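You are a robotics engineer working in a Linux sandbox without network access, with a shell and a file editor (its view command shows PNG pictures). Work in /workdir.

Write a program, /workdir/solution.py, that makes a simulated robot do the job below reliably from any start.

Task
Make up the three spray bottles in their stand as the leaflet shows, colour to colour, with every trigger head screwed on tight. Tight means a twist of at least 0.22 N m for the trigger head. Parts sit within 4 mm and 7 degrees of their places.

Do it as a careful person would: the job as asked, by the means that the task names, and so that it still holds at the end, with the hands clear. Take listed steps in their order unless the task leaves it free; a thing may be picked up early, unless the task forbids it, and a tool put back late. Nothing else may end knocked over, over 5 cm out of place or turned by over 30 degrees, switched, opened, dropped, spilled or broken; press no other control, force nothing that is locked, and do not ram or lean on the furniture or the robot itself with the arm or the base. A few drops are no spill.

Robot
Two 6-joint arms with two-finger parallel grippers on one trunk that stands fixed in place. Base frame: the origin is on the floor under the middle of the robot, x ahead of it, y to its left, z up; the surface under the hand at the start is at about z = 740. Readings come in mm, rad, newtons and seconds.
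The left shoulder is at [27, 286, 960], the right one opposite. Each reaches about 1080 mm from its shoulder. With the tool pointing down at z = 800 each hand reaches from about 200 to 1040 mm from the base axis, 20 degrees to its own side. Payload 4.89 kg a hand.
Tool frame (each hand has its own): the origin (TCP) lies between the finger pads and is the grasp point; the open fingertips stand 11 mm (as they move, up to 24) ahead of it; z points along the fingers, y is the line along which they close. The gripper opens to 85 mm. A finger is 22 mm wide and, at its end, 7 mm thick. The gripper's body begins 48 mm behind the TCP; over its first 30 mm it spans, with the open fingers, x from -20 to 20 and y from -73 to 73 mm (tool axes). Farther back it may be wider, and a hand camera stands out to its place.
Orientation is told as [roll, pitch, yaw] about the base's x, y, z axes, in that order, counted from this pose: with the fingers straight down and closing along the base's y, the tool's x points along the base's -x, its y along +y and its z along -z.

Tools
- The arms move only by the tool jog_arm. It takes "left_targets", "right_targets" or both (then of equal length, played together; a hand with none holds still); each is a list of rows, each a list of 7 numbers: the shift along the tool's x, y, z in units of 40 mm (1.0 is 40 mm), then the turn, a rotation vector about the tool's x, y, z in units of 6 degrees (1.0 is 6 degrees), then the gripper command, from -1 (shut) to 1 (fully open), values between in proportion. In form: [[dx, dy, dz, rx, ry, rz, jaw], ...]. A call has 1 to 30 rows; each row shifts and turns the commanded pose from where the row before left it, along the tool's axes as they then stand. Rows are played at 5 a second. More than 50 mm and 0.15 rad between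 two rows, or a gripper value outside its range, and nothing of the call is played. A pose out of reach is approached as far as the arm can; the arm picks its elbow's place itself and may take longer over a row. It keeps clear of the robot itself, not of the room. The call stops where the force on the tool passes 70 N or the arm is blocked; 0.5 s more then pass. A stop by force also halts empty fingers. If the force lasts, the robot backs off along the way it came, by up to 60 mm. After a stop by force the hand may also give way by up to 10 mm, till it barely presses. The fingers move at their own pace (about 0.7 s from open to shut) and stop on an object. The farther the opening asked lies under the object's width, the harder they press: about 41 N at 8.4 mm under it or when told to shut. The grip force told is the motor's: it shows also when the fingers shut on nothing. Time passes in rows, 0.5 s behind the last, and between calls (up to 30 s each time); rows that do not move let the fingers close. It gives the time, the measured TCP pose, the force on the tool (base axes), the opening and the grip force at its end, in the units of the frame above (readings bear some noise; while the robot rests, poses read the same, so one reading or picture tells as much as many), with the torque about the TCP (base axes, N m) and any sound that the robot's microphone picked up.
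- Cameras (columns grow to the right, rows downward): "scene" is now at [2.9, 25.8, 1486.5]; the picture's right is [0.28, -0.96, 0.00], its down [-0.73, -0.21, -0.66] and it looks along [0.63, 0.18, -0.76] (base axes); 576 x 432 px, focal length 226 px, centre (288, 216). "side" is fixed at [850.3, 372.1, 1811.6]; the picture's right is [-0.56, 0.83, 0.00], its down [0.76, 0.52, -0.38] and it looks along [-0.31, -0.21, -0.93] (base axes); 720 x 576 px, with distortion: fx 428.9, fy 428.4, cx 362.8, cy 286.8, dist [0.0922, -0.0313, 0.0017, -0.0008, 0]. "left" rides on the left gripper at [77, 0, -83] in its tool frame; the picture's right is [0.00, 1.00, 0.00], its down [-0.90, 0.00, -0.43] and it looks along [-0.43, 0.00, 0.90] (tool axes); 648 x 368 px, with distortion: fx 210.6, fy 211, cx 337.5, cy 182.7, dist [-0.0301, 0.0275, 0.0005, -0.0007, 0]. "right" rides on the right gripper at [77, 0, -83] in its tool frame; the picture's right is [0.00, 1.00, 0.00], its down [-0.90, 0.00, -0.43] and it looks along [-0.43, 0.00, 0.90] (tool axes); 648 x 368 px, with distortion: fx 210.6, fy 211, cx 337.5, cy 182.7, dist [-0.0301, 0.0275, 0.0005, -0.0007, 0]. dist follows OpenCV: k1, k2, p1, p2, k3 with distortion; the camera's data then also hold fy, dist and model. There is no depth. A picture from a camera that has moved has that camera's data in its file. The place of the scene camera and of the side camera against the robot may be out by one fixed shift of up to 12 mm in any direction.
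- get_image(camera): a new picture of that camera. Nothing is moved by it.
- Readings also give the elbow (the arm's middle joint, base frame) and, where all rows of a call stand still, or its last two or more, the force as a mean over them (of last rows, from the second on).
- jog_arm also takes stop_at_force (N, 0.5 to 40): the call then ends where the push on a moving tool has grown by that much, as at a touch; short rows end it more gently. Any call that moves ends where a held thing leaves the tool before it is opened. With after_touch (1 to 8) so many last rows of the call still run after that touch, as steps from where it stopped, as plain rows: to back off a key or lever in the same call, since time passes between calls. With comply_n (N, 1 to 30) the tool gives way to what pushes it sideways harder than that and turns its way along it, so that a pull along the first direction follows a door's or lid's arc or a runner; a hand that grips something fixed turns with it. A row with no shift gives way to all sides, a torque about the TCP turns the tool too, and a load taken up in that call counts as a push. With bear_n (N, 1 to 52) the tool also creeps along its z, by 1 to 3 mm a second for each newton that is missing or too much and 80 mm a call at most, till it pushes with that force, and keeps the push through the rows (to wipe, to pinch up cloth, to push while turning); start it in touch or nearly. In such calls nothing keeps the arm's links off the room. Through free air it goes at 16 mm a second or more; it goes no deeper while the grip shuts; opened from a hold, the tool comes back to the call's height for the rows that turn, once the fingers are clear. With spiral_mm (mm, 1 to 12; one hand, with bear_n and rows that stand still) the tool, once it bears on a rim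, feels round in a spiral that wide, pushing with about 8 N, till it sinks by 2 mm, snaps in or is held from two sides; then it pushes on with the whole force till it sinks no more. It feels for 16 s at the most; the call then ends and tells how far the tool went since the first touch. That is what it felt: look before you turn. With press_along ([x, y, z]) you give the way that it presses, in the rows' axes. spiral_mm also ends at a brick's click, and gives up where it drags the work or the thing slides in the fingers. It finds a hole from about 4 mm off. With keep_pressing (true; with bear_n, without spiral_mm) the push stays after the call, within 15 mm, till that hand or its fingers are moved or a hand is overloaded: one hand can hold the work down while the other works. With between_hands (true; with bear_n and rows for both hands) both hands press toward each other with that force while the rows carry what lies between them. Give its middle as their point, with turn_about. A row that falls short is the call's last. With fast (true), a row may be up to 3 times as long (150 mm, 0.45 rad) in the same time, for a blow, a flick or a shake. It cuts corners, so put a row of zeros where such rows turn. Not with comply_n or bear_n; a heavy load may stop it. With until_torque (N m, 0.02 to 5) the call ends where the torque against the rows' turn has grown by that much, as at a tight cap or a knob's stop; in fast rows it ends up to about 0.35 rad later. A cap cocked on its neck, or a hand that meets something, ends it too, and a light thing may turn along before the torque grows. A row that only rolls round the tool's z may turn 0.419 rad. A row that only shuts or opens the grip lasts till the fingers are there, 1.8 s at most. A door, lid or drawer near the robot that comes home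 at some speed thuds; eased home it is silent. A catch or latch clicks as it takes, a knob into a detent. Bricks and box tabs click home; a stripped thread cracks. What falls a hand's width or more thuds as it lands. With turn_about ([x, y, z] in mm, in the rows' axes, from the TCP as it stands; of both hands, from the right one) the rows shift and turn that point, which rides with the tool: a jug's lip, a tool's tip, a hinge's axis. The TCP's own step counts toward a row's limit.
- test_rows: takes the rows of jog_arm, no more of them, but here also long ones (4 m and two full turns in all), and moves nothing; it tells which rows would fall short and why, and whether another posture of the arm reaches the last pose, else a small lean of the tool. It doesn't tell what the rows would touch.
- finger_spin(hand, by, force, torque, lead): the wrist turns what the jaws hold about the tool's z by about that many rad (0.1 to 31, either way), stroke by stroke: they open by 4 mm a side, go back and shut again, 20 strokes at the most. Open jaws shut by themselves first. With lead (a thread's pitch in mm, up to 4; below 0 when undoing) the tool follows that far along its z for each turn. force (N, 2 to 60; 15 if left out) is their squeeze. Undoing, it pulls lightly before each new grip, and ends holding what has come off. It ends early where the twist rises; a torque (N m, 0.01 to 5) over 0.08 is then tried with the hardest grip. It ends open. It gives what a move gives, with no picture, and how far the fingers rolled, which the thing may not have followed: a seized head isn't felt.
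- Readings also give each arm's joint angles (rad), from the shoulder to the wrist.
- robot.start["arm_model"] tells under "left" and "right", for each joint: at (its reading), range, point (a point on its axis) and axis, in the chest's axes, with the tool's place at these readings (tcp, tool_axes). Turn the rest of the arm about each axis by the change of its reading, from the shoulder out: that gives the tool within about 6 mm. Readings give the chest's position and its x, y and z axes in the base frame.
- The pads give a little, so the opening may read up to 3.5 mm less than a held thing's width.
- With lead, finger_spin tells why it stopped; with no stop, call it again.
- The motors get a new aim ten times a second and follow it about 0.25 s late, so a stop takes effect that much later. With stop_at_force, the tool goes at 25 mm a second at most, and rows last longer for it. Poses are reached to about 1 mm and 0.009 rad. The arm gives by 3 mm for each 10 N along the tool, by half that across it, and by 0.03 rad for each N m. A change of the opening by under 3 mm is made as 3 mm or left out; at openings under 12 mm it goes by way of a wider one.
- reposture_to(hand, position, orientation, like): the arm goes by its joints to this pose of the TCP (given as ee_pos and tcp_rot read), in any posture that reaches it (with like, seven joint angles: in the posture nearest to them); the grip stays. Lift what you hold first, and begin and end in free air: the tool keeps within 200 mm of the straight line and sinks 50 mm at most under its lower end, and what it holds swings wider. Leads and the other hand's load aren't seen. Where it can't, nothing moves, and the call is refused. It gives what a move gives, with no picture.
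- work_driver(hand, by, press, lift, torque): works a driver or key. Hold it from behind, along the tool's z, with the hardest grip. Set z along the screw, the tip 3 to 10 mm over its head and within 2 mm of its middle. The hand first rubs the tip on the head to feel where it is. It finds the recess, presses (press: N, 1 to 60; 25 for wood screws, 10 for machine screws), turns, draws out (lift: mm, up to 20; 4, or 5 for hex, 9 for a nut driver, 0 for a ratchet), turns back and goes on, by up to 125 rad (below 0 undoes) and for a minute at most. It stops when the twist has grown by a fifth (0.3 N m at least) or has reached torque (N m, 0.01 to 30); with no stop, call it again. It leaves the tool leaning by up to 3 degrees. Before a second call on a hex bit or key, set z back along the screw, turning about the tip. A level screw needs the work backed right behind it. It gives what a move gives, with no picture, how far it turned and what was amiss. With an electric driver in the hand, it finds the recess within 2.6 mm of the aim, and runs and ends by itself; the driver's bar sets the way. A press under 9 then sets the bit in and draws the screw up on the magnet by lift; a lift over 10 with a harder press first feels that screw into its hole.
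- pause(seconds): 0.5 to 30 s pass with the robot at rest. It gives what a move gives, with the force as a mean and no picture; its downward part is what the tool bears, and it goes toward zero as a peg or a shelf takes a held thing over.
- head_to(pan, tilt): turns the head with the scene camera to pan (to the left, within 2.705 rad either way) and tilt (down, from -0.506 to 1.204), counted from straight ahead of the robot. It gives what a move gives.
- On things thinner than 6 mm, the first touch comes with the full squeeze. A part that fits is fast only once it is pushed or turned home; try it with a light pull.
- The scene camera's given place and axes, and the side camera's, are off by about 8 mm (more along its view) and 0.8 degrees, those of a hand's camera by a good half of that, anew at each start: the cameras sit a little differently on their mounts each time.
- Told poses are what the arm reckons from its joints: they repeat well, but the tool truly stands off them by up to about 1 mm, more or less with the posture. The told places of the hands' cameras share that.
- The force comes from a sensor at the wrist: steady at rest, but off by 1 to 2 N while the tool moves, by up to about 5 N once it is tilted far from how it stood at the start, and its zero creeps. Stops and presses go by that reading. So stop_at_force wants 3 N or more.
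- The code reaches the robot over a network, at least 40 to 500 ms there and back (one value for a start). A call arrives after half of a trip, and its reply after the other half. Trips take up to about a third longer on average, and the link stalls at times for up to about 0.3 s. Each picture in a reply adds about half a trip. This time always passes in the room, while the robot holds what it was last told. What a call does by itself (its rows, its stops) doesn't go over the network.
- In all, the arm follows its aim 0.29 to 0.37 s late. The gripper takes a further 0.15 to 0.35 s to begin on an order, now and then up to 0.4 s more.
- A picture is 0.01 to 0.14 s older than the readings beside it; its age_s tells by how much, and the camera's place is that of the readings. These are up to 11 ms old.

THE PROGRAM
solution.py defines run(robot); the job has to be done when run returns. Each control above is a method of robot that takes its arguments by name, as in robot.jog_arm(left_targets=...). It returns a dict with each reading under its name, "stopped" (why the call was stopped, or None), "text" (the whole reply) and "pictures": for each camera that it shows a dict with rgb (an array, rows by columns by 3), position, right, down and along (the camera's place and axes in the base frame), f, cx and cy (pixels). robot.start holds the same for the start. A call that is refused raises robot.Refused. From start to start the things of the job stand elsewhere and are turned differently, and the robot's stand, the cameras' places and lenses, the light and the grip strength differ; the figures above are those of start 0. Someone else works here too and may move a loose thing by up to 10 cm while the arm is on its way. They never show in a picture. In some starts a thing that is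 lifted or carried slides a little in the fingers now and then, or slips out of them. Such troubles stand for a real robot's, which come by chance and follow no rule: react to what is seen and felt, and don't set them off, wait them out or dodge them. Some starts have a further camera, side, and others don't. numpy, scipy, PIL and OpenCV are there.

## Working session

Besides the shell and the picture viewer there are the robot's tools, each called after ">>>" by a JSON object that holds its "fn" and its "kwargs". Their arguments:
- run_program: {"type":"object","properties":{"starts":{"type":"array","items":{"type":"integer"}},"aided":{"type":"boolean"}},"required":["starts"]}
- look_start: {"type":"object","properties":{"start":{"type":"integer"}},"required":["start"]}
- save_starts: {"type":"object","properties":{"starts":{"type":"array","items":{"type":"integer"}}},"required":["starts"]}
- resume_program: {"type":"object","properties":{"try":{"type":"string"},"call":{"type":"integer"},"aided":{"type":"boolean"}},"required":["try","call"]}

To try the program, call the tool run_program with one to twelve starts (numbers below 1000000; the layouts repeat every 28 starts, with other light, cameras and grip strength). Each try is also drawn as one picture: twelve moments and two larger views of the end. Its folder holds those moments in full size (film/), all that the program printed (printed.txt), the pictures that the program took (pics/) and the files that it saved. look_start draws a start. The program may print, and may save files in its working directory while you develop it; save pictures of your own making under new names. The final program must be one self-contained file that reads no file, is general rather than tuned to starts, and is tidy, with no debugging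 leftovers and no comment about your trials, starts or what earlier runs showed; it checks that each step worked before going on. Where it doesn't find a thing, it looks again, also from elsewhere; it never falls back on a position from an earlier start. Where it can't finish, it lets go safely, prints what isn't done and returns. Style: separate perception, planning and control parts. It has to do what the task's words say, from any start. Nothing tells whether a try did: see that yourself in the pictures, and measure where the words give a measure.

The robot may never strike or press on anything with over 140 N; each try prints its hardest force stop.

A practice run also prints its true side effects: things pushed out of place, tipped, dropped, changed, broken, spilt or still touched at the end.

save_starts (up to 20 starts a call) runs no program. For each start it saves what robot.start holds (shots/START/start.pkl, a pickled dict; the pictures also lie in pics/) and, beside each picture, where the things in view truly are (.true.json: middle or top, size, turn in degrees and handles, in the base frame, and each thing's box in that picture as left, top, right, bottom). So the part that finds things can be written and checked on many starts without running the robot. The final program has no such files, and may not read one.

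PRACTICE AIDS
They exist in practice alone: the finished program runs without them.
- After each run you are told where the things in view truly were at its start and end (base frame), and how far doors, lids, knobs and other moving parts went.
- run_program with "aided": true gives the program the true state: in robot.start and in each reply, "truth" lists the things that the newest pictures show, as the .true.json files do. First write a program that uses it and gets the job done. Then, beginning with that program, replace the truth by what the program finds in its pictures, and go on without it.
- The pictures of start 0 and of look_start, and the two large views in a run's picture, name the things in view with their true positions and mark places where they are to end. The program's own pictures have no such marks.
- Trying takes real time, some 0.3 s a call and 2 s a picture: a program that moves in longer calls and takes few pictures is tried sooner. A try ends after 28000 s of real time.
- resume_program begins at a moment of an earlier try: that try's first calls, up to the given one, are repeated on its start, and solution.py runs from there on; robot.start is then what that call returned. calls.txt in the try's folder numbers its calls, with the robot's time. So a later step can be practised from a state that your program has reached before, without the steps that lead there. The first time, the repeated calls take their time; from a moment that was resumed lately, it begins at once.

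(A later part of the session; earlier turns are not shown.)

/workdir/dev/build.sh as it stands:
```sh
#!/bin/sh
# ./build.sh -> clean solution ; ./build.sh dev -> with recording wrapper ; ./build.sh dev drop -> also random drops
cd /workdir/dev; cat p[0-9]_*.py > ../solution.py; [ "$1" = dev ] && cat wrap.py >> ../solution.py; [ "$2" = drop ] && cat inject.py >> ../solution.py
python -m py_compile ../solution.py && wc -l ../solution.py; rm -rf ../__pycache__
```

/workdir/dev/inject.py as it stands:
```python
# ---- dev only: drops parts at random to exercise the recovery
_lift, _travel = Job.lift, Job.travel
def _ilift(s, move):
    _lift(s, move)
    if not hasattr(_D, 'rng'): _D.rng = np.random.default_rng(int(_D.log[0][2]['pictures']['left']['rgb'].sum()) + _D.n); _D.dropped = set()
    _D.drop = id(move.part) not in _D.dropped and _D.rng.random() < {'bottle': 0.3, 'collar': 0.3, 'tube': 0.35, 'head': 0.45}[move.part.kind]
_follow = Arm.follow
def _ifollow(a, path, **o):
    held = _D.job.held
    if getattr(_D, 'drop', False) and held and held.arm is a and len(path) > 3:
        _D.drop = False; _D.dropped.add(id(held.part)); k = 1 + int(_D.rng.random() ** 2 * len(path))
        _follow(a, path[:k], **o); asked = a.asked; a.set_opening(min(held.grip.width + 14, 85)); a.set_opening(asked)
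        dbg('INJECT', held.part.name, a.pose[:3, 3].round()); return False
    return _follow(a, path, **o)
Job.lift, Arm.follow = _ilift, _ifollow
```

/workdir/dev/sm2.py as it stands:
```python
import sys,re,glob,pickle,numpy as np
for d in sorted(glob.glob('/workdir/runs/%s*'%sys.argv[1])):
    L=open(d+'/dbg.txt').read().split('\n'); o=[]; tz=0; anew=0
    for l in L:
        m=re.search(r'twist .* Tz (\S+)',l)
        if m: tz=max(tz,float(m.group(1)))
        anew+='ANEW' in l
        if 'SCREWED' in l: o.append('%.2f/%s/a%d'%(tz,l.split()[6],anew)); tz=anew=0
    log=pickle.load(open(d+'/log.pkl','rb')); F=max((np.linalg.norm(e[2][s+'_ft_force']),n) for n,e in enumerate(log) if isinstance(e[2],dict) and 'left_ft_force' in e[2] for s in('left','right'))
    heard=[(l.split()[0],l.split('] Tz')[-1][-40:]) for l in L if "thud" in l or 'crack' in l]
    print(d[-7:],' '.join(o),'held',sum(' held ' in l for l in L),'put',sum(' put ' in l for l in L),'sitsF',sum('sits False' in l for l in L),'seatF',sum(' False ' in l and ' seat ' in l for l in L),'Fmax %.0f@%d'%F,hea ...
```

>>> {"fn": "run_program", "kwargs": {"starts": [305,511,512,514,515,521,524,527], "aided": true}}

```text
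start 305: the program ran to its end; ended at 1798 s after 898 calls; force stops 0; side effects: none; picture: runs/050_start305/film.png
truly, at the start (base frame, mm): bottle stand middle [631.0, 265.0, 763.0], turned 109.0 degrees; washroom refill bottle middle [624.0, 519.0, 834.0], turned -74.0 degrees; warning collar middle [426.0, 634.0, 751.0], turned 147.0 degrees; dip tube middle [466.0, -98.0, 835.0], turned -94.0 degrees; glass refill bottle middle [834.0, 612.0, 762.0], turned -100.0 degrees; warning collar middle [662.0, 680.0, 750.0], turned 31.0 degrees; dip tube middle [561.0, -105.0, 835.0], turned -94.0 degrees; counter refill bottle middle [466.0, 302.0, 826.0], turned 32.0 degrees; warning collar middle [522.0, 707.0, 745.0], turned -72.0 degrees; dip tube middle [656.0, -112.0, 835.0], turned -94.0 degrees; trigger head middle [471.0, 193.0, 757.0], turned 126.0 degrees; trigger head middle [393.0, -17.0, 758.0], turned 176.0 degrees; trigger head middle [569.0, 1.0, 782.0], turned 176.0 degrees; spray leaflet middle [865.0, 220.0, 873.0], turned -92.0 degrees; cistern block box middle [710.0, -235.0, 781.0], turned -86.0 degrees; trigger board middle [565.0, -46.0, 764.0], turned -94.0 degrees
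truly, at the end (base frame, mm): bottle stand middle [631.0, 265.0, 763.0], turned 109.0 degrees; washroom refill bottle middle [670.0, 157.0, 839.0], turned -72.0 degrees; warning collar middle [631.0, 266.0, 899.0], turned 92.0 degrees; dip tube middle [593.0, 374.0, 854.0], turned -4.0 degrees; glass refill bottle middle [631.0, 266.0, 839.0], turned 109.0 degrees; warning collar middle [669.0, 158.0, 899.0], turned -18.0 degrees; dip tube middle [632.0, 266.0, 854.0], turned -35.0 degrees; counter refill bottle middle [593.0, 374.0, 839.0], turned 109.0 degrees; warning collar middle [594.0, 373.0, 899.0], turned -102.0 degrees; dip tube middle [670.0, 158.0, 854.0], turned -82.0 degrees; trigger head middle [685.0, 163.0, 940.0], turned 110.0 degrees; trigger head middle [647.0, 271.0, 940.0], turned 109.0 degrees; trigger head middle [609.0, 379.0, 940.0], turned 110.0 degrees
truly, parts that move: yellow display tray left front ear turns from 90 (shut) to 0 (open) degrees: 0 at the start, 0 to 0 on the way, 0 at the end; yellow display tray front wall turns from 90 (shut) to 0 (open) degrees: 0 at the start, 0 to 0 on the way, 0 at the end; yellow display tray left inner wall turns from 90 (shut) to 0 (open) degrees: 0 at the start, 0 to 0 on the way, 0 at the end; yellow display tray right front ear turns from 90 (shut) to 0 (open) degrees: 0 at the start, 0 to 0 on the way, 0 at the end
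898 All three bottles are made up.
calls 898 robot s 1798 real s 2564

start 511: the program ran to its end; ended at 1407 s after 810 calls; force stops 0; side effects: none; picture: runs/050_start511/film.png
truly, at the start (base frame, mm): bottle stand middle [484.0, 70.0, 763.0], turned -91.0 degrees; washroom refill bottle middle [470.0, 396.0, 834.0], turned -90.0 degrees; warning collar middle [376.0, 81.0, 745.0], turned -28.0 degrees; dip tube middle [377.0, -303.0, 835.0], turned -87.0 degrees; glass refill bottle middle [710.0, 421.0, 762.0], turned -83.0 degrees; warning collar middle [373.0, 162.0, 745.0], turned -42.0 degrees; dip tube middle [473.0, -297.0, 835.0], turned -87.0 degrees; counter refill bottle middle [418.0, 294.0, 834.0], turned 138.0 degrees; warning collar middle [394.0, 484.0, 745.0], turned -159.0 degrees; dip tube middle [567.0, -291.0, 835.0], turned -87.0 degrees; trigger head middle [369.0, -387.0, 757.0], turned -103.0 degrees; trigger head middle [286.0, -173.0, 760.0], turned -148.0 degrees; trigger head middle [466.0, -191.0, 782.0], turned -177.0 degrees; cistern block box middle [610.0, -435.0, 781.0], turned -86.0 degrees; yellow display tray left front ear middle [561.0, -589.0, 741.0], turned to 0.0 degrees (shut 90.0, open 0.0); cistern block box middle [700.0, -430.0, 781.0], turned -96.0 degrees
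truly, at the end (base frame, mm): bottle stand middle [484.0, 70.0, 763.0], turned -91.0 degrees; washroom refill bottle middle [486.0, 184.0, 839.0], turned -92.0 degrees; warning collar middle [481.0, -47.0, 899.0], turned -60.0 degrees; dip tube middle [486.0, 185.0, 854.0], turned -39.0 degrees; glass refill bottle middle [483.0, 69.0, 839.0], turned -92.0 degrees; warning collar middle [483.0, 69.0, 899.0], turned -62.0 degrees; dip tube middle [484.0, 69.0, 854.0], turned -63.0 degrees; counter refill bottle middle [482.0, -46.0, 839.0], turned 88.0 degrees; warning collar middle [486.0, 184.0, 899.0], turned 147.0 degrees; dip tube middle [482.0, -46.0, 854.0], turned -38.0 degrees; trigger head middle [469.0, 184.0, 940.0], turned -90.0 degrees; trigger head middle [467.0, 69.0, 940.0], turned -90.0 degrees; trigger head middle [465.0, -46.0, 940.0], turned -90.0 degrees; bathroom cleaner ticket middle [536.0, 768.0, 771.0], turned -90.0 degrees; bleach ticket middle [536.0, 672.0, 771.0], turned -90.0 degrees; floor cleaner ticket middle [584.0, 768.0, 771.0], turned -90.0 degrees
truly, parts that move: yellow display tray left front ear turns from 90 (shut) to 0 (open) degrees: 0 at the start, 0 to 0 on the way, 0 at the end; yellow display tray left inner wall turns from 90 (shut) to 0 (open) degrees: 0 at the start, 0 to 0 on the way, 0 at the end; yellow display tray front wall turns from 90 (shut) to 0 (open) degrees: 0 at the start, 0 to 0 on the way, 0 at the end
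810 All three bottles are made up.
calls 810 robot s 1406 real s 2161

start 512: the program ran to its end; ended at 1585 s after 940 calls; force stops 0; side effects: none; picture: runs/050_start512/film.png
truly, at the start (base frame, mm): bottle stand middle [549.0, 249.0, 763.0], turned -93.0 degrees; washroom refill bottle middle [458.0, 542.0, 834.0], turned -180.0 degrees; warning collar middle [714.0, 613.0, 745.0], turned -135.0 degrees; dip tube middle [390.0, -100.0, 835.0], turned -90.0 degrees; glass refill bottle middle [587.0, 787.0, 765.0], turned 162.0 degrees; warning collar middle [430.0, 324.0, 745.0], turned 147.0 degrees; dip tube middle [485.0, -100.0, 835.0], turned -90.0 degrees; counter refill bottle middle [326.0, 426.0, 826.0], turned 10.0 degrees; warning collar middle [338.0, 321.0, 745.0], turned 86.0 degrees; dip tube middle [580.0, -100.0, 835.0], turned -90.0 degrees; trigger head middle [429.0, -152.0, 762.0], turned -93.0 degrees; trigger head middle [326.0, 128.0, 757.0], turned 159.0 degrees; trigger head middle [511.0, -53.0, 765.0], turned -29.0 degrees; cistern block box middle [610.0, -235.0, 781.0], turned -86.0 degrees; cistern block box middle [700.0, -230.0, 781.0], turned -96.0 degrees; spray leaflet middle [757.0, 258.0, 873.0], turned -92.0 degrees
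truly, at the end (base frame, mm): bottle stand middle [549.0, 249.0, 763.0], turned -93.0 degrees; washroom refill bottle middle [554.0, 365.0, 839.0], turned 86.0 degrees; warning collar middle [549.0, 248.0, 899.0], turned -161.0 degrees; dip tube middle [550.0, 249.0, 854.0], turned -47.0 degrees; glass refill bottle middle [549.0, 248.0, 839.0], turned 87.0 degrees; warning collar middle [554.0, 366.0, 899.0], turned 152.0 degrees; dip tube middle [555.0, 364.0, 854.0], turned -43.0 degrees; counter refill bottle middle [543.0, 134.0, 839.0], turned -93.0 degrees; warning collar middle [542.0, 134.0, 899.0], turned 70.0 degrees; dip tube middle [543.0, 134.0, 854.0], turned -76.0 degrees; trigger head middle [538.0, 365.0, 940.0], turned -93.0 degrees; trigger head middle [533.0, 249.0, 940.0], turned -93.0 degrees; trigger head middle [527.0, 134.0, 940.0], turned -93.0 degrees; bleach ticket middle [536.0, 872.0, 771.0], turned -90.0 degrees; cistern block box middle [560.0, -825.0, 781.0], turned -87.0 degrees; toilet cleaner ticket middle [580.0, 873.0, 771.0], turned -90.0 degrees
truly, parts that move: yellow display tray left inner wall turns from 90 (shut) to 0 (open) degrees: 0 at the start, 0 to 0 on the way, 0 at the end; yellow display tray left front ear turns from 90 (shut) to 0 (open) degrees: 0 at the start, 0 to 0 on the way, 0 at the end; yellow display tray left wall top turns from 90 (shut) to 0 (open) degrees: 0 at the start, 0 to 0 on the way, 0 at the end; yellow display tray right front ear turns from 90 (shut) to 0 (open) degrees: 0 at the start, 0 to 0 on the way, 0 at the end; yellow display tray front wall turns from 90 (shut) to 0 (open) degrees: 0 at the start, 0 to 0 on the way, 0 at the end; yellow display tray right outer wall turns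 from 90 (shut) to 0 (open) degrees: 0 at the start, 0 to 0 on the way, 0 at the end
940 All three bottles are made up.
calls 940 robot s 1585 real s 2439

start 514: the program ran to its end; ended at 1661 s after 848 calls; force stops 0; side effects: none; picture: runs/050_start514/film.png
truly, at the start (base frame, mm): bottle stand middle [590.0, 151.0, 763.0], turned -99.0 degrees; washroom refill bottle middle [584.0, 429.0, 834.0], turned -166.0 degrees; warning collar middle [466.0, 253.0, 745.0], turned -140.0 degrees; dip tube middle [415.0, -213.0, 835.0], turned -91.0 degrees; glass refill bottle middle [816.0, 429.0, 772.0], turned -97.0 degrees; warning collar middle [352.0, 352.0, 745.0], turned 47.0 degrees; dip tube middle [510.0, -214.0, 835.0], turned -91.0 degrees; counter refill bottle middle [474.0, 606.0, 826.0], turned -48.0 degrees; warning collar middle [469.0, 351.0, 751.0], turned 51.0 degrees; dip tube middle [605.0, -215.0, 835.0], turned -91.0 degrees; trigger head middle [421.0, 126.0, 757.0], turned 48.0 degrees; trigger head middle [360.0, -114.0, 762.0], turned 176.0 degrees; trigger head middle [522.0, -110.0, 782.0], turned -86.0 degrees; spray leaflet middle [844.0, 148.0, 873.0], turned -86.0 degrees; cistern block box middle [660.0, -335.0, 781.0], turned -86.0 degrees; trigger board middle [511.0, -154.0, 764.0], turned -91.0 degrees
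truly, at the end (base frame, mm): bottle stand middle [590.0, 151.0, 763.0], turned -99.0 degrees; washroom refill bottle middle [607.0, 264.0, 839.0], turned -100.0 degrees; warning collar middle [571.0, 37.0, 899.0], turned -154.0 degrees; dip tube middle [589.0, 150.0, 854.0], turned -55.0 degrees; glass refill bottle middle [589.0, 151.0, 839.0], turned -99.0 degrees; warning collar middle [607.0, 263.0, 899.0], turned 19.0 degrees; dip tube middle [607.0, 264.0, 854.0], turned -38.0 degrees; counter refill bottle middle [571.0, 36.0, 839.0], turned -100.0 degrees; warning collar middle [590.0, 151.0, 899.0], turned 39.0 degrees; dip tube middle [571.0, 37.0, 854.0], turned -69.0 degrees; trigger head middle [591.0, 266.0, 940.0], turned -98.0 degrees; trigger head middle [573.0, 153.0, 940.0], turned -99.0 degrees; trigger head middle [555.0, 39.0, 940.0], turned -98.0 degrees; bleach ticket middle [586.0, 772.0, 771.0], turned -90.0 degrees; bathroom cleaner ticket middle [586.0, 868.0, 771.0], turned -90.0 degrees
truly, parts that move: yellow display tray left front ear turns from 90 (shut) to 0 (open) degrees: 0 at the start, 0 to 0 on the way, 0 at the end; yellow display tray left inner wall turns from 90 (shut) to 0 (open) degrees: 0 at the start, 0 to 0 on the way, 0 at the end; yellow display tray front wall turns from 90 (shut) to 0 (open) degrees: 0 at the start, 0 to 0 on the way, 0 at the end; yellow display tray right front ear turns from 90 (shut) to 0 (open) degrees: 0 at the start, 0 to 0 on the way, 0 at the end
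848 All three bottles are made up.
calls 848 robot s 1660 real s 2438

start 515: the program ran to its end; ended at 1716 s after 884 calls; force stops 0; side effects: none; picture: runs/050_start515/film.png
truly, at the start (base frame, mm): bottle stand middle [525.0, 111.0, 763.0], turned -93.0 degrees; washroom refill bottle middle [485.0, 455.0, 834.0], turned -90.0 degrees; warning collar middle [360.0, 304.0, 752.0], turned 163.0 degrees; dip tube middle [406.0, -287.0, 835.0], turned -93.0 degrees; glass refill bottle middle [616.0, 195.0, 826.0], turned 91.0 degrees; warning collar middle [587.0, 322.0, 753.0], turned -164.0 degrees; dip tube middle [501.0, -292.0, 835.0], turned -93.0 degrees; counter refill bottle middle [583.0, 641.0, 772.0], turned -154.0 degrees; warning collar middle [347.0, 377.0, 753.0], turned 106.0 degrees; dip tube middle [596.0, -298.0, 835.0], turned -93.0 degrees; trigger head middle [318.0, -314.0, 760.0], turned 174.0 degrees; trigger head middle [402.0, 170.0, 757.0], turned 45.0 degrees; trigger head middle [460.0, -226.0, 765.0], turned 0.0 degrees; cistern block box middle [610.0, -385.0, 781.0], turned -86.0 degrees; yellow display tray left front ear middle [561.0, -539.0, 741.0], turned to 0.0 degrees (shut 90.0, open 0.0); cistern block box middle [700.0, -380.0, 781.0], turned -96.0 degrees
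truly, at the end (base frame, mm): bottle stand middle [525.0, 111.0, 763.0], turned -93.0 degrees; washroom refill bottle middle [531.0, 226.0, 839.0], turned -94.0 degrees; warning collar middle [526.0, 112.0, 899.0], turned 142.0 degrees; dip tube middle [525.0, 111.0, 854.0], turned -74.0 degrees; glass refill bottle middle [526.0, 111.0, 839.0], turned 87.0 degrees; warning collar middle [518.0, -5.0, 899.0], turned 174.0 degrees; dip tube middle [531.0, 226.0, 854.0], turned -42.0 degrees; counter refill bottle middle [519.0, -4.0, 839.0], turned -92.0 degrees; warning collar middle [532.0, 226.0, 899.0], turned 85.0 degrees; dip tube middle [519.0, -3.0, 854.0], turned -75.0 degrees; trigger head middle [514.0, 226.0, 940.0], turned -91.0 degrees; trigger head middle [509.0, 112.0, 940.0], turned -93.0 degrees; trigger head middle [503.0, -2.0, 940.0], turned -94.0 degrees; bleach ticket middle [532.0, 722.0, 771.0], turned -90.0 degrees; bathroom cleaner ticket middle [536.0, 818.0, 771.0], turned -90.0 degrees; toilet cleaner ticket middle [584.0, 723.0, 771.0], turned -90.0 degrees
truly, parts that move: yellow display tray left front ear turns from 90 (shut) to 0 (open) degrees: 0 at the start, 0 to 0 on the way, 0 at the end; yellow display tray left inner wall turns from 90 (shut) to 0 (open) degrees: 0 at the start, 0 to 0 on the way, 0 at the end; yellow display tray front wall turns from 90 (shut) to 0 (open) degrees: 0 at the start, 0 to 0 on the way, 0 at the end
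884 All three bottles are made up.
calls 884 robot s 1716 real s 2581

start 521: the program ran to its end; ended at 1718 s after 843 calls; force stops 0; side effects: none; picture: runs/050_start521/film.png
truly, at the start (base frame, mm): bottle stand middle [536.0, 177.0, 763.0], turned -91.0 degrees; washroom refill bottle middle [515.0, 524.0, 834.0], turned -91.0 degrees; warning collar middle [355.0, 294.0, 745.0], turned 172.0 degrees; dip tube middle [408.0, -181.0, 835.0], turned -91.0 degrees; glass refill bottle middle [752.0, 479.0, 762.0], turned 84.0 degrees; warning collar middle [391.0, 209.0, 745.0], turned -132.0 degrees; dip tube middle [503.0, -183.0, 835.0], turned -91.0 degrees; counter refill bottle middle [366.0, 399.0, 834.0], turned -160.0 degrees; warning collar middle [472.0, 635.0, 745.0], turned -112.0 degrees; dip tube middle [598.0, -185.0, 835.0], turned -91.0 degrees; trigger head middle [621.0, 17.0, 757.0], turned 25.0 degrees; trigger head middle [413.0, -72.0, 782.0], turned -45.0 degrees; trigger head middle [506.0, -76.0, 782.0], turned 179.0 degrees; cistern block box middle [660.0, -285.0, 781.0], turned -86.0 degrees; cistern block box middle [750.0, -280.0, 781.0], turned -96.0 degrees; yellow display tray left inner wall middle [705.0, -380.0, 741.0], turned to 0.0 degrees (shut 90.0, open 0.0)
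truly, at the end (base frame, mm): bottle stand middle [536.0, 177.0, 763.0], turned -91.0 degrees; washroom refill bottle middle [539.0, 291.0, 839.0], turned -92.0 degrees; warning collar middle [536.0, 177.0, 899.0], turned 151.0 degrees; dip tube middle [534.0, 61.0, 854.0], turned -70.0 degrees; glass refill bottle middle [536.0, 176.0, 839.0], turned 88.0 degrees; warning collar middle [534.0, 61.0, 899.0], turned -141.0 degrees; dip tube middle [536.0, 176.0, 854.0], turned -64.0 degrees; counter refill bottle middle [533.0, 61.0, 839.0], turned 88.0 degrees; warning collar middle [540.0, 291.0, 899.0], turned -154.0 degrees; dip tube middle [539.0, 292.0, 854.0], turned -68.0 degrees; trigger head middle [522.0, 291.0, 940.0], turned -91.0 degrees; trigger head middle [519.0, 177.0, 940.0], turned -91.0 degrees; trigger head middle [517.0, 62.0, 940.0], turned -92.0 degrees; bleach ticket middle [586.0, 822.0, 771.0], turned -90.0 degrees
truly, parts that move: yellow display tray left inner wall turns from 90 (shut) to 0 (open) degrees: 0 at the start, 0 to 0 on the way, 0 at the end; yellow display tray left front ear turns from 90 (shut) to 0 (open) degrees: 0 at the start, 0 to 0 on the way, 0 at the end
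843 All three bottles are made up.
calls 843 robot s 1718 real s 2572

start 524: the program ran to its end; ended at 1845 s after 890 calls; force stops 0; side effects: none; picture: runs/050_start524/film.png
truly, at the start (base frame, mm): bottle stand middle [525.0, 264.0, 763.0], turned -82.0 degrees; washroom refill bottle middle [479.0, 602.0, 834.0], turned -91.0 degrees; warning collar middle [342.0, 332.0, 745.0], turned 154.0 degrees; dip tube middle [390.0, -100.0, 835.0], turned -90.0 degrees; glass refill bottle middle [788.0, 643.0, 762.0], turned -152.0 degrees; warning collar middle [560.0, 685.0, 745.0], turned 177.0 degrees; dip tube middle [485.0, -100.0, 835.0], turned -90.0 degrees; counter refill bottle middle [496.0, 784.0, 762.0], turned -178.0 degrees; warning collar middle [382.0, 247.0, 745.0], turned -157.0 degrees; dip tube middle [580.0, -100.0, 835.0], turned -90.0 degrees; trigger head middle [443.0, -166.0, 761.0], turned -101.0 degrees; trigger head middle [387.0, 118.0, 757.0], turned 15.0 degrees; trigger head middle [485.0, 6.0, 782.0], turned 180.0 degrees; cistern block box middle [610.0, -235.0, 781.0], turned -86.0 degrees; trigger board middle [485.0, -40.0, 764.0], turned -90.0 degrees; cistern block box middle [700.0, -230.0, 781.0], turned -96.0 degrees
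truly, at the end (base frame, mm): bottle stand middle [525.0, 264.0, 763.0], turned -82.0 degrees; washroom refill bottle middle [510.0, 378.0, 839.0], turned -83.0 degrees; warning collar middle [539.0, 150.0, 899.0], turned 128.0 degrees; dip tube middle [524.0, 264.0, 854.0], turned -80.0 degrees; glass refill bottle middle [524.0, 264.0, 839.0], turned 97.0 degrees; warning collar middle [524.0, 264.0, 899.0], turned 132.0 degrees; dip tube middle [510.0, 378.0, 854.0], turned -37.0 degrees; counter refill bottle middle [540.0, 150.0, 839.0], turned 97.0 degrees; warning collar middle [509.0, 379.0, 899.0], turned -144.0 degrees; dip tube middle [541.0, 150.0, 854.0], turned -52.0 degrees; trigger head middle [493.0, 376.0, 940.0], turned -83.0 degrees; trigger head middle [508.0, 262.0, 940.0], turned -83.0 degrees; trigger head middle [524.0, 147.0, 940.0], turned -82.0 degrees; bleach ticket middle [536.0, 872.0, 771.0], turned -90.0 degrees; cistern block box middle [560.0, -825.0, 781.0], turned -87.0 degrees; toilet cleaner ticket middle [584.0, 872.0, 771.0], turned -90.0 degrees
truly, parts that move: yellow display tray left front ear turns from 90 (shut) to 0 (open) degrees: 0 at the start, 0 to 0 on the way, 0 at the end; yellow display tray left inner wall turns from 90 (shut) to 0 (open) degrees: 0 at the start, 0 to 0 on the way, 0 at the end; yellow display tray left wall top turns from 90 (shut) to 0 (open) degrees: 0 at the start, 0 to 0 on the way, 0 at the end; yellow display tray right front ear turns from 90 (shut) to 0 (open) degrees: 0 at the start, 0 to 0 on the way, 0 at the end; yellow display tray right outer wall turns from 90 (shut) to 0 (open) degrees: 0 at the start, 0 to 0 on the way, 0 at the end
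890 All three bottles are made up.
calls 890 robot s 1844 real s 2597

start 527: the program ran to its end; ended at 1731 s after 889 calls; force stops 0; side effects: none; picture: runs/050_start527/film.png
truly, at the start (base frame, mm): bottle stand middle [643.0, 198.0, 763.0], turned -92.0 degrees; washroom refill bottle middle [584.0, 556.0, 834.0], turned -92.0 degrees; warning collar middle [484.0, 426.0, 753.0], turned -22.0 degrees; dip tube middle [529.0, -192.0, 835.0], turned -88.0 degrees; glass refill bottle middle [869.0, 545.0, 772.0], turned 84.0 degrees; warning collar middle [487.0, 250.0, 745.0], turned 111.0 degrees; dip tube middle [624.0, -189.0, 835.0], turned -88.0 degrees; counter refill bottle middle [494.0, 343.0, 826.0], turned -80.0 degrees; warning collar middle [703.0, 424.0, 753.0], turned -76.0 degrees; dip tube middle [719.0, -185.0, 835.0], turned -88.0 degrees; trigger head middle [738.0, -125.0, 764.0], turned -22.0 degrees; trigger head middle [500.0, 111.0, 757.0], turned 121.0 degrees; trigger head middle [620.0, -82.0, 782.0], turned -178.0 degrees; cistern block box middle [710.0, -285.0, 781.0], turned -86.0 degrees; yellow display tray left front ear middle [661.0, -439.0, 741.0], turned to 0.0 degrees (shut 90.0, open 0.0); spray leaflet middle [899.0, 255.0, 873.0], turned -77.0 degrees
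truly, at the end (base frame, mm): bottle stand middle [643.0, 198.0, 763.0], turned -92.0 degrees; washroom refill bottle middle [647.0, 313.0, 839.0], turned -92.0 degrees; warning collar middle [647.0, 314.0, 899.0], turned -32.0 degrees; dip tube middle [638.0, 83.0, 854.0], turned -72.0 degrees; glass refill bottle middle [643.0, 198.0, 839.0], turned 89.0 degrees; warning collar middle [638.0, 82.0, 899.0], turned 93.0 degrees; dip tube middle [643.0, 198.0, 854.0], turned -63.0 degrees; counter refill bottle middle [638.0, 83.0, 839.0], turned -93.0 degrees; warning collar middle [644.0, 198.0, 899.0], turned -94.0 degrees; dip tube middle [647.0, 313.0, 854.0], turned -23.0 degrees; trigger head middle [631.0, 314.0, 940.0], turned -93.0 degrees; trigger head middle [626.0, 199.0, 940.0], turned -93.0 degrees; trigger head middle [622.0, 83.0, 940.0], turned -92.0 degrees
truly, parts that move: yellow display tray left front ear turns from 90 (shut) to 0 (open) degrees: 0 at the start, 0 to 0 on the way, 0 at the end; yellow display tray left inner wall turns from 90 (shut) to 0 (open) degrees: 0 at the start, 0 to 0 on the way, 0 at the end; yellow display tray front wall turns from 90 (shut) to 0 (open) degrees: 0 at the start, 0 to 0 on the way, 0 at the end; yellow display tray right front ear turns from 90 (shut) to 0 (open) degrees: 0 at the start, 0 to 0 on the way, 0 at the end
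889 All three bottles are made up.
calls 889 robot s 1731 real s 2537
```

```bash
cd /workdir; dev/build.sh; python dev/sm2.py 050 | cut -c1-260; for r in runs/050_*; do echo $r; awk '/PICK/{p=($0 ~ /bottle (left|right).*-> \[/)} p&&/PICK| held | put |close|!!/' $r/dbg.txt | cut -c1-150; done
```

```text
2122 ../solution.py
tart305 0.37/739.3/a1 0.39/740.6/a1 0.39/740.2/a1 held 15 put 13 sitsF 0 seatF 0 Fmax 5@714 []
tart511 0.38/739.7/a1 0.36/739.2/a1 0.38/738.6/a1 held 13 put 13 sitsF 0 seatF 0 Fmax 6@642 []
tart512 0.37/739.9/a1 0.39/740.4/a1 0.38/740.9/a1 held 15 put 14 sitsF 0 seatF 0 Fmax 4@807 []
tart514 0.36/739.1/a1 0.36/739.5/a1 0.38/739.8/a1 held 14 put 14 sitsF 0 seatF 0 Fmax 3@722 []
tart515 0.37/740.1/a1 0.40/740.0/a1 0.50/744.7/a1 held 15 put 14 sitsF 0 seatF 1 Fmax 4@563 []
tart521 0.38/739.2/a0 0.43/741.5/a1 0.36/739.5/a2 held 14 put 14 sitsF 0 seatF 0 Fmax 7@587 []
tart524 0.43/741.0/a1 0.39/739.5/a1 0.36/739.0/a1 held 16 put 14 sitsF 0 seatF 1 Fmax 5@761 []
tart527 0.39/739.7/a1 0.37/740.3/a1 0.40/741.2/a1 held 14 put 15 sitsF 0 seatF 0 Fmax 4@875 []
runs/050_start305
192 304 PICK blue bottle left g2 L90 cost 10.1 -> [717. 322.] 
217 363  held 0.35 0.52 (19 fits) d [-0.9 -0.6  0.4] [ 0.4 -0.1  1.3] [718.5 320.7 879.4] y-19 t1 err [ 1.5 -0.3 -1.6] (y161 t1)
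222 381  put o 24.8 rel target [ 0.8 -0.9 -0.7]
232 396 close blue bottle True 0.77 0.67 [714.3 323.4 826. ] y-19 t0 err [0.3 0.4 0. ] (y161 t0)
runs/050_start511
199 271 PICK blue bottle left g0 L75 cost 4.6 -> [717. 322.] 
222 318  held 0.53 0.74 (19 fits) d [ 1.3  0.8 -0. ] [ 0.  -0.6  1.4] [717.8 323.7 879.8] y79 t2 err [-0.2  0.7 -1.2] (y-100 t1)
227 334  put o 23.9 rel target [ 1.3  0.1 -0.5]
237 347 close blue bottle True 0.77 0.73 [717.6 317.6 826. ] y80 t0 err [-0.4 -0.4  0. ] (y-99 t0)
runs/050_start512
192 239 PICK blue bottle left g6 L120 cost 16.2 -> [446. 238.] 
216 283  held 0.16 0.56 (19 fits) d [ 0.8  0.5 -1.5] [ 0.8 -5.   0.6] [361.  238.3 812. ] y-89 t95 err [-0.   0.3  2. ] (y-91 t94)
219 295  put o 63.2 rel target [0.1 0.  4.6]
231 316 close blue bottle True 0.77 [361.2 235.5 762.6] y-92 t90 err [1.2 0.5 0.6] (y-90 t90)
232 316 PICK blue bottle right g0 L75 cost 5.6 -> [444. 406.] 
255 355  held 0.45 0.53 (19 fits) d [0.2 0.1 0.1] [ 0.1 -0.4  0.1] [443.7 406.8 880.5] y160 t1 err [0.7 0.8 0.5] (y159 t1)
258 364  put o 24.4 rel target [0.1 0.4 1.1]
272 385 close blue bottle True 0.76 0.69 [443.1 408.1 826. ] y160 t0 err [-0.9  1.1  0. ] (y159 t0)
runs/050_start514
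192 301 PICK blue bottle left g2 L90 cost 13.1 -> [660.  92.] 
216 358  held 0.21 0.46 (19 fits) d [4.2 0.3 1. ] [-0.1 -3.2  0.5] [674.6  10.  821.9] y-80 t87 err [ 0.6  4.  -1.1] (y-82 t87)
220 373  put o 23.7 rel target [-0.3 -0.3 -1.6]
231 397 close blue bottle True 0.73 [680.2   5.  773.5] y-88 t91 err [0.2 1.  1.5] (y-175 t91)
232 397 PICK blue bottle right g0 L45 cost 3.7 -> [696.  28.] 
247 436  held 0.56 0.61 (19 fits) d [0.  0.3 0.1] [ 0.1 -0.1  0.2] [696.4  28.6 880.7] y-40 t1 err [-0.6  1.6 -0.3] (y-40 t1)
249 443  put o 23.9 rel target [-0.3 -0.3  0.1]
260 457 close blue bottle True 0.80 0.69 [696.9  27.2 826. ] y-39 t0 err [-0.1  1.2  0. ] (y-40 t0)
runs/050_start515
198 297 PICK green bottle left g5 L120 cost 14.9 -> [445. -88.] 
221 352  held 0.60 0.63 (19 fits) d [-0.2 -0.3  0.3] [ 0.  -0.5 -0.1] [401.5 -14.1 826.8] y120 t91 err [-0.5 -0.1  0.8] (y-5 t90)
224 366  put o 41.9 rel target [-0.   0.3  1.6]
236 390 close green bottle True 0.80 [397.2 -16.2 773.4] y112 t90 err [-0.8 -0.2  1.4] (y25 t91)
237 390 PICK green bottle right g0 L45 cost 3.9 -> [ 549. -245.] 
252 427  held 0.49 0.70 (19 fits) d [-2.6  0.1  1.6] [-0.1  1.   0.2] [ 548.1 -245.5  877.1] y-160 t1 err [-0.9 -0.5 -0.9] (y-165 t0)
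254 433  put o 25.3 rel target [ 1.2 -0.4  7.2]
264 444 close green bottle True 0.83 0.79 [ 549.  -242.6  833. ] y-164 t0 err [-1.   0.4 -1. ] (y-164 t0)
runs/050_start521
199 324 PICK blue bottle left g6 L105 cost 14.4 -> [669. 323.] 
223 407  held 0.25 0.76 (19 fits) d [ 0.9  0.  -2. ] [-0.2 -5.4 -0. ] [653.  237.8 811.5] y-10 t95 err [-1.   0.8 -0.5] (y-10 t95)
227 422  put o 62.9 rel target [0.  0.7 2.3]
237 437 close blue bottle True 0.84 [651.5 238.4 761.8] y-8 t90 err [ 0.5 -0.6 -0.2] (y-11 t90)
237 437 PICK blue bottle left g0 L60 cost 4.1 -> [696.  91.] 
252 488  held 0.15 0.78 (19 fits) d [ 2.6 -0.   0.2] [ 0.1 -8.5 -0.1] [694.   80.3 881. ] y-0 t8 err [-0.   0.3 -1. ] (y1 t8)
254 495  put o 24.1 rel target [-0.8  0.2 -0.4]
265 516 close blue bottle True 0.83 0.78 [696.4  90.4 827.1] y1 t0 err [0.4 0.4 1.1] (y1 t0)
runs/050_start524
162 260 PICK blue bottle left g0 L75 cost 4.5 -> [633. 385.] 
186 317  held 0.49 0.69 (19 fits) d [-2.2  0.5  1.8] [-0.7  0.3 -0.7] [631.1 384.5 878.5] y-20 t1 err [-0.9  1.5 -2.5] (y158 t0)
191 335  put o 24.3 rel target [ 0.2 -0.4 -2.1]
201 350 close blue bottle True 0.72 0.69 [635.8 384.2 826. ] y-21 t0 err [-0.2  0.2  0. ] (y158 t0)
252 445 PICK green bottle left g4 L60 cost 10.5 -> [801. 511.] 
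268 487  held 0.30 0.47 (19 fits) d [1.7 0.3 0.7] [-0.  -2.9  0.3] [801.1 511.8 879.6] y80 t3 err [-0.9  0.8 -0.4] (y79 t1)
270 495  put o 62.9 rel target [0.1 0.  0.1]
280 509 close green bottle True 0.75 0.73 [798.6 510.9 826. ] y79 t0 err [-0.4 -0.1  0. ] (y79 t0)
runs/050_start527
199 308 PICK blue bottle left g2 L105 cost 14.1 -> [744. 218.] 
222 361  held 0.45 0.45 (19 fits) d [-0.   0.   0.1] [ 0.  -0.1 -0. ] [759.  132.9 826.5] y-80 t90 err [-1.  -0.1  0.5] (y-17 t90)
227 378  put o 25.0 rel target [  0.4   0.6 -12.1]
237 391 close blue bottle False 0.51 0.51 (46 fits) [759.5 133.6 759.7] y-80 t90 err [ -7.5  -8.4 -12.3] (y3 t91)
244 400 close blue bottle False 0.22 0.22 (49 fits) [759.5 133.6 759.7] y-80 t90 err [ -7.5  -8.4 -12.3] (y3 t91)
251 411 close blue bottle True 0.10 0.66 (52 fits) [767.6 143.4 773.5] y-92 t90 err [0.6 1.4 1.5] (y3 t91)
251 411 PICK blue bottle left g0 L60 cost 4.1 -> [759.  70.] 
266 463  held 0.69 0.73 (19 fits) d [0.1 0.1 0.1] [-0.   0.2 -0. ] [758.8  69.4 881.6] y-120 t0 err [0.8 0.4 0.6] (y59 t0)
268 469  put o 25.0 rel target [-0.4  0.4  1. ]
280 491 close blue bottle True 0.76 0.72 [758.   69.7 826. ] y-121 t0 err [ 0.  -0.3  0. ] (y59 t0)
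```

```bash
cd /workdir; cat dev/p[0-9]_*.py | cmp - solution.py && echo clean; awk 'length>120' solution.py; md5sum solution.py; mkdir -p dev/bak/v051; cp dev/p[0-9]_*.py solution.py dev/bak/v051/
```

```text
clean
91ffb15f2bac8a4c7b1cbf143a515fc1  solution.py
```

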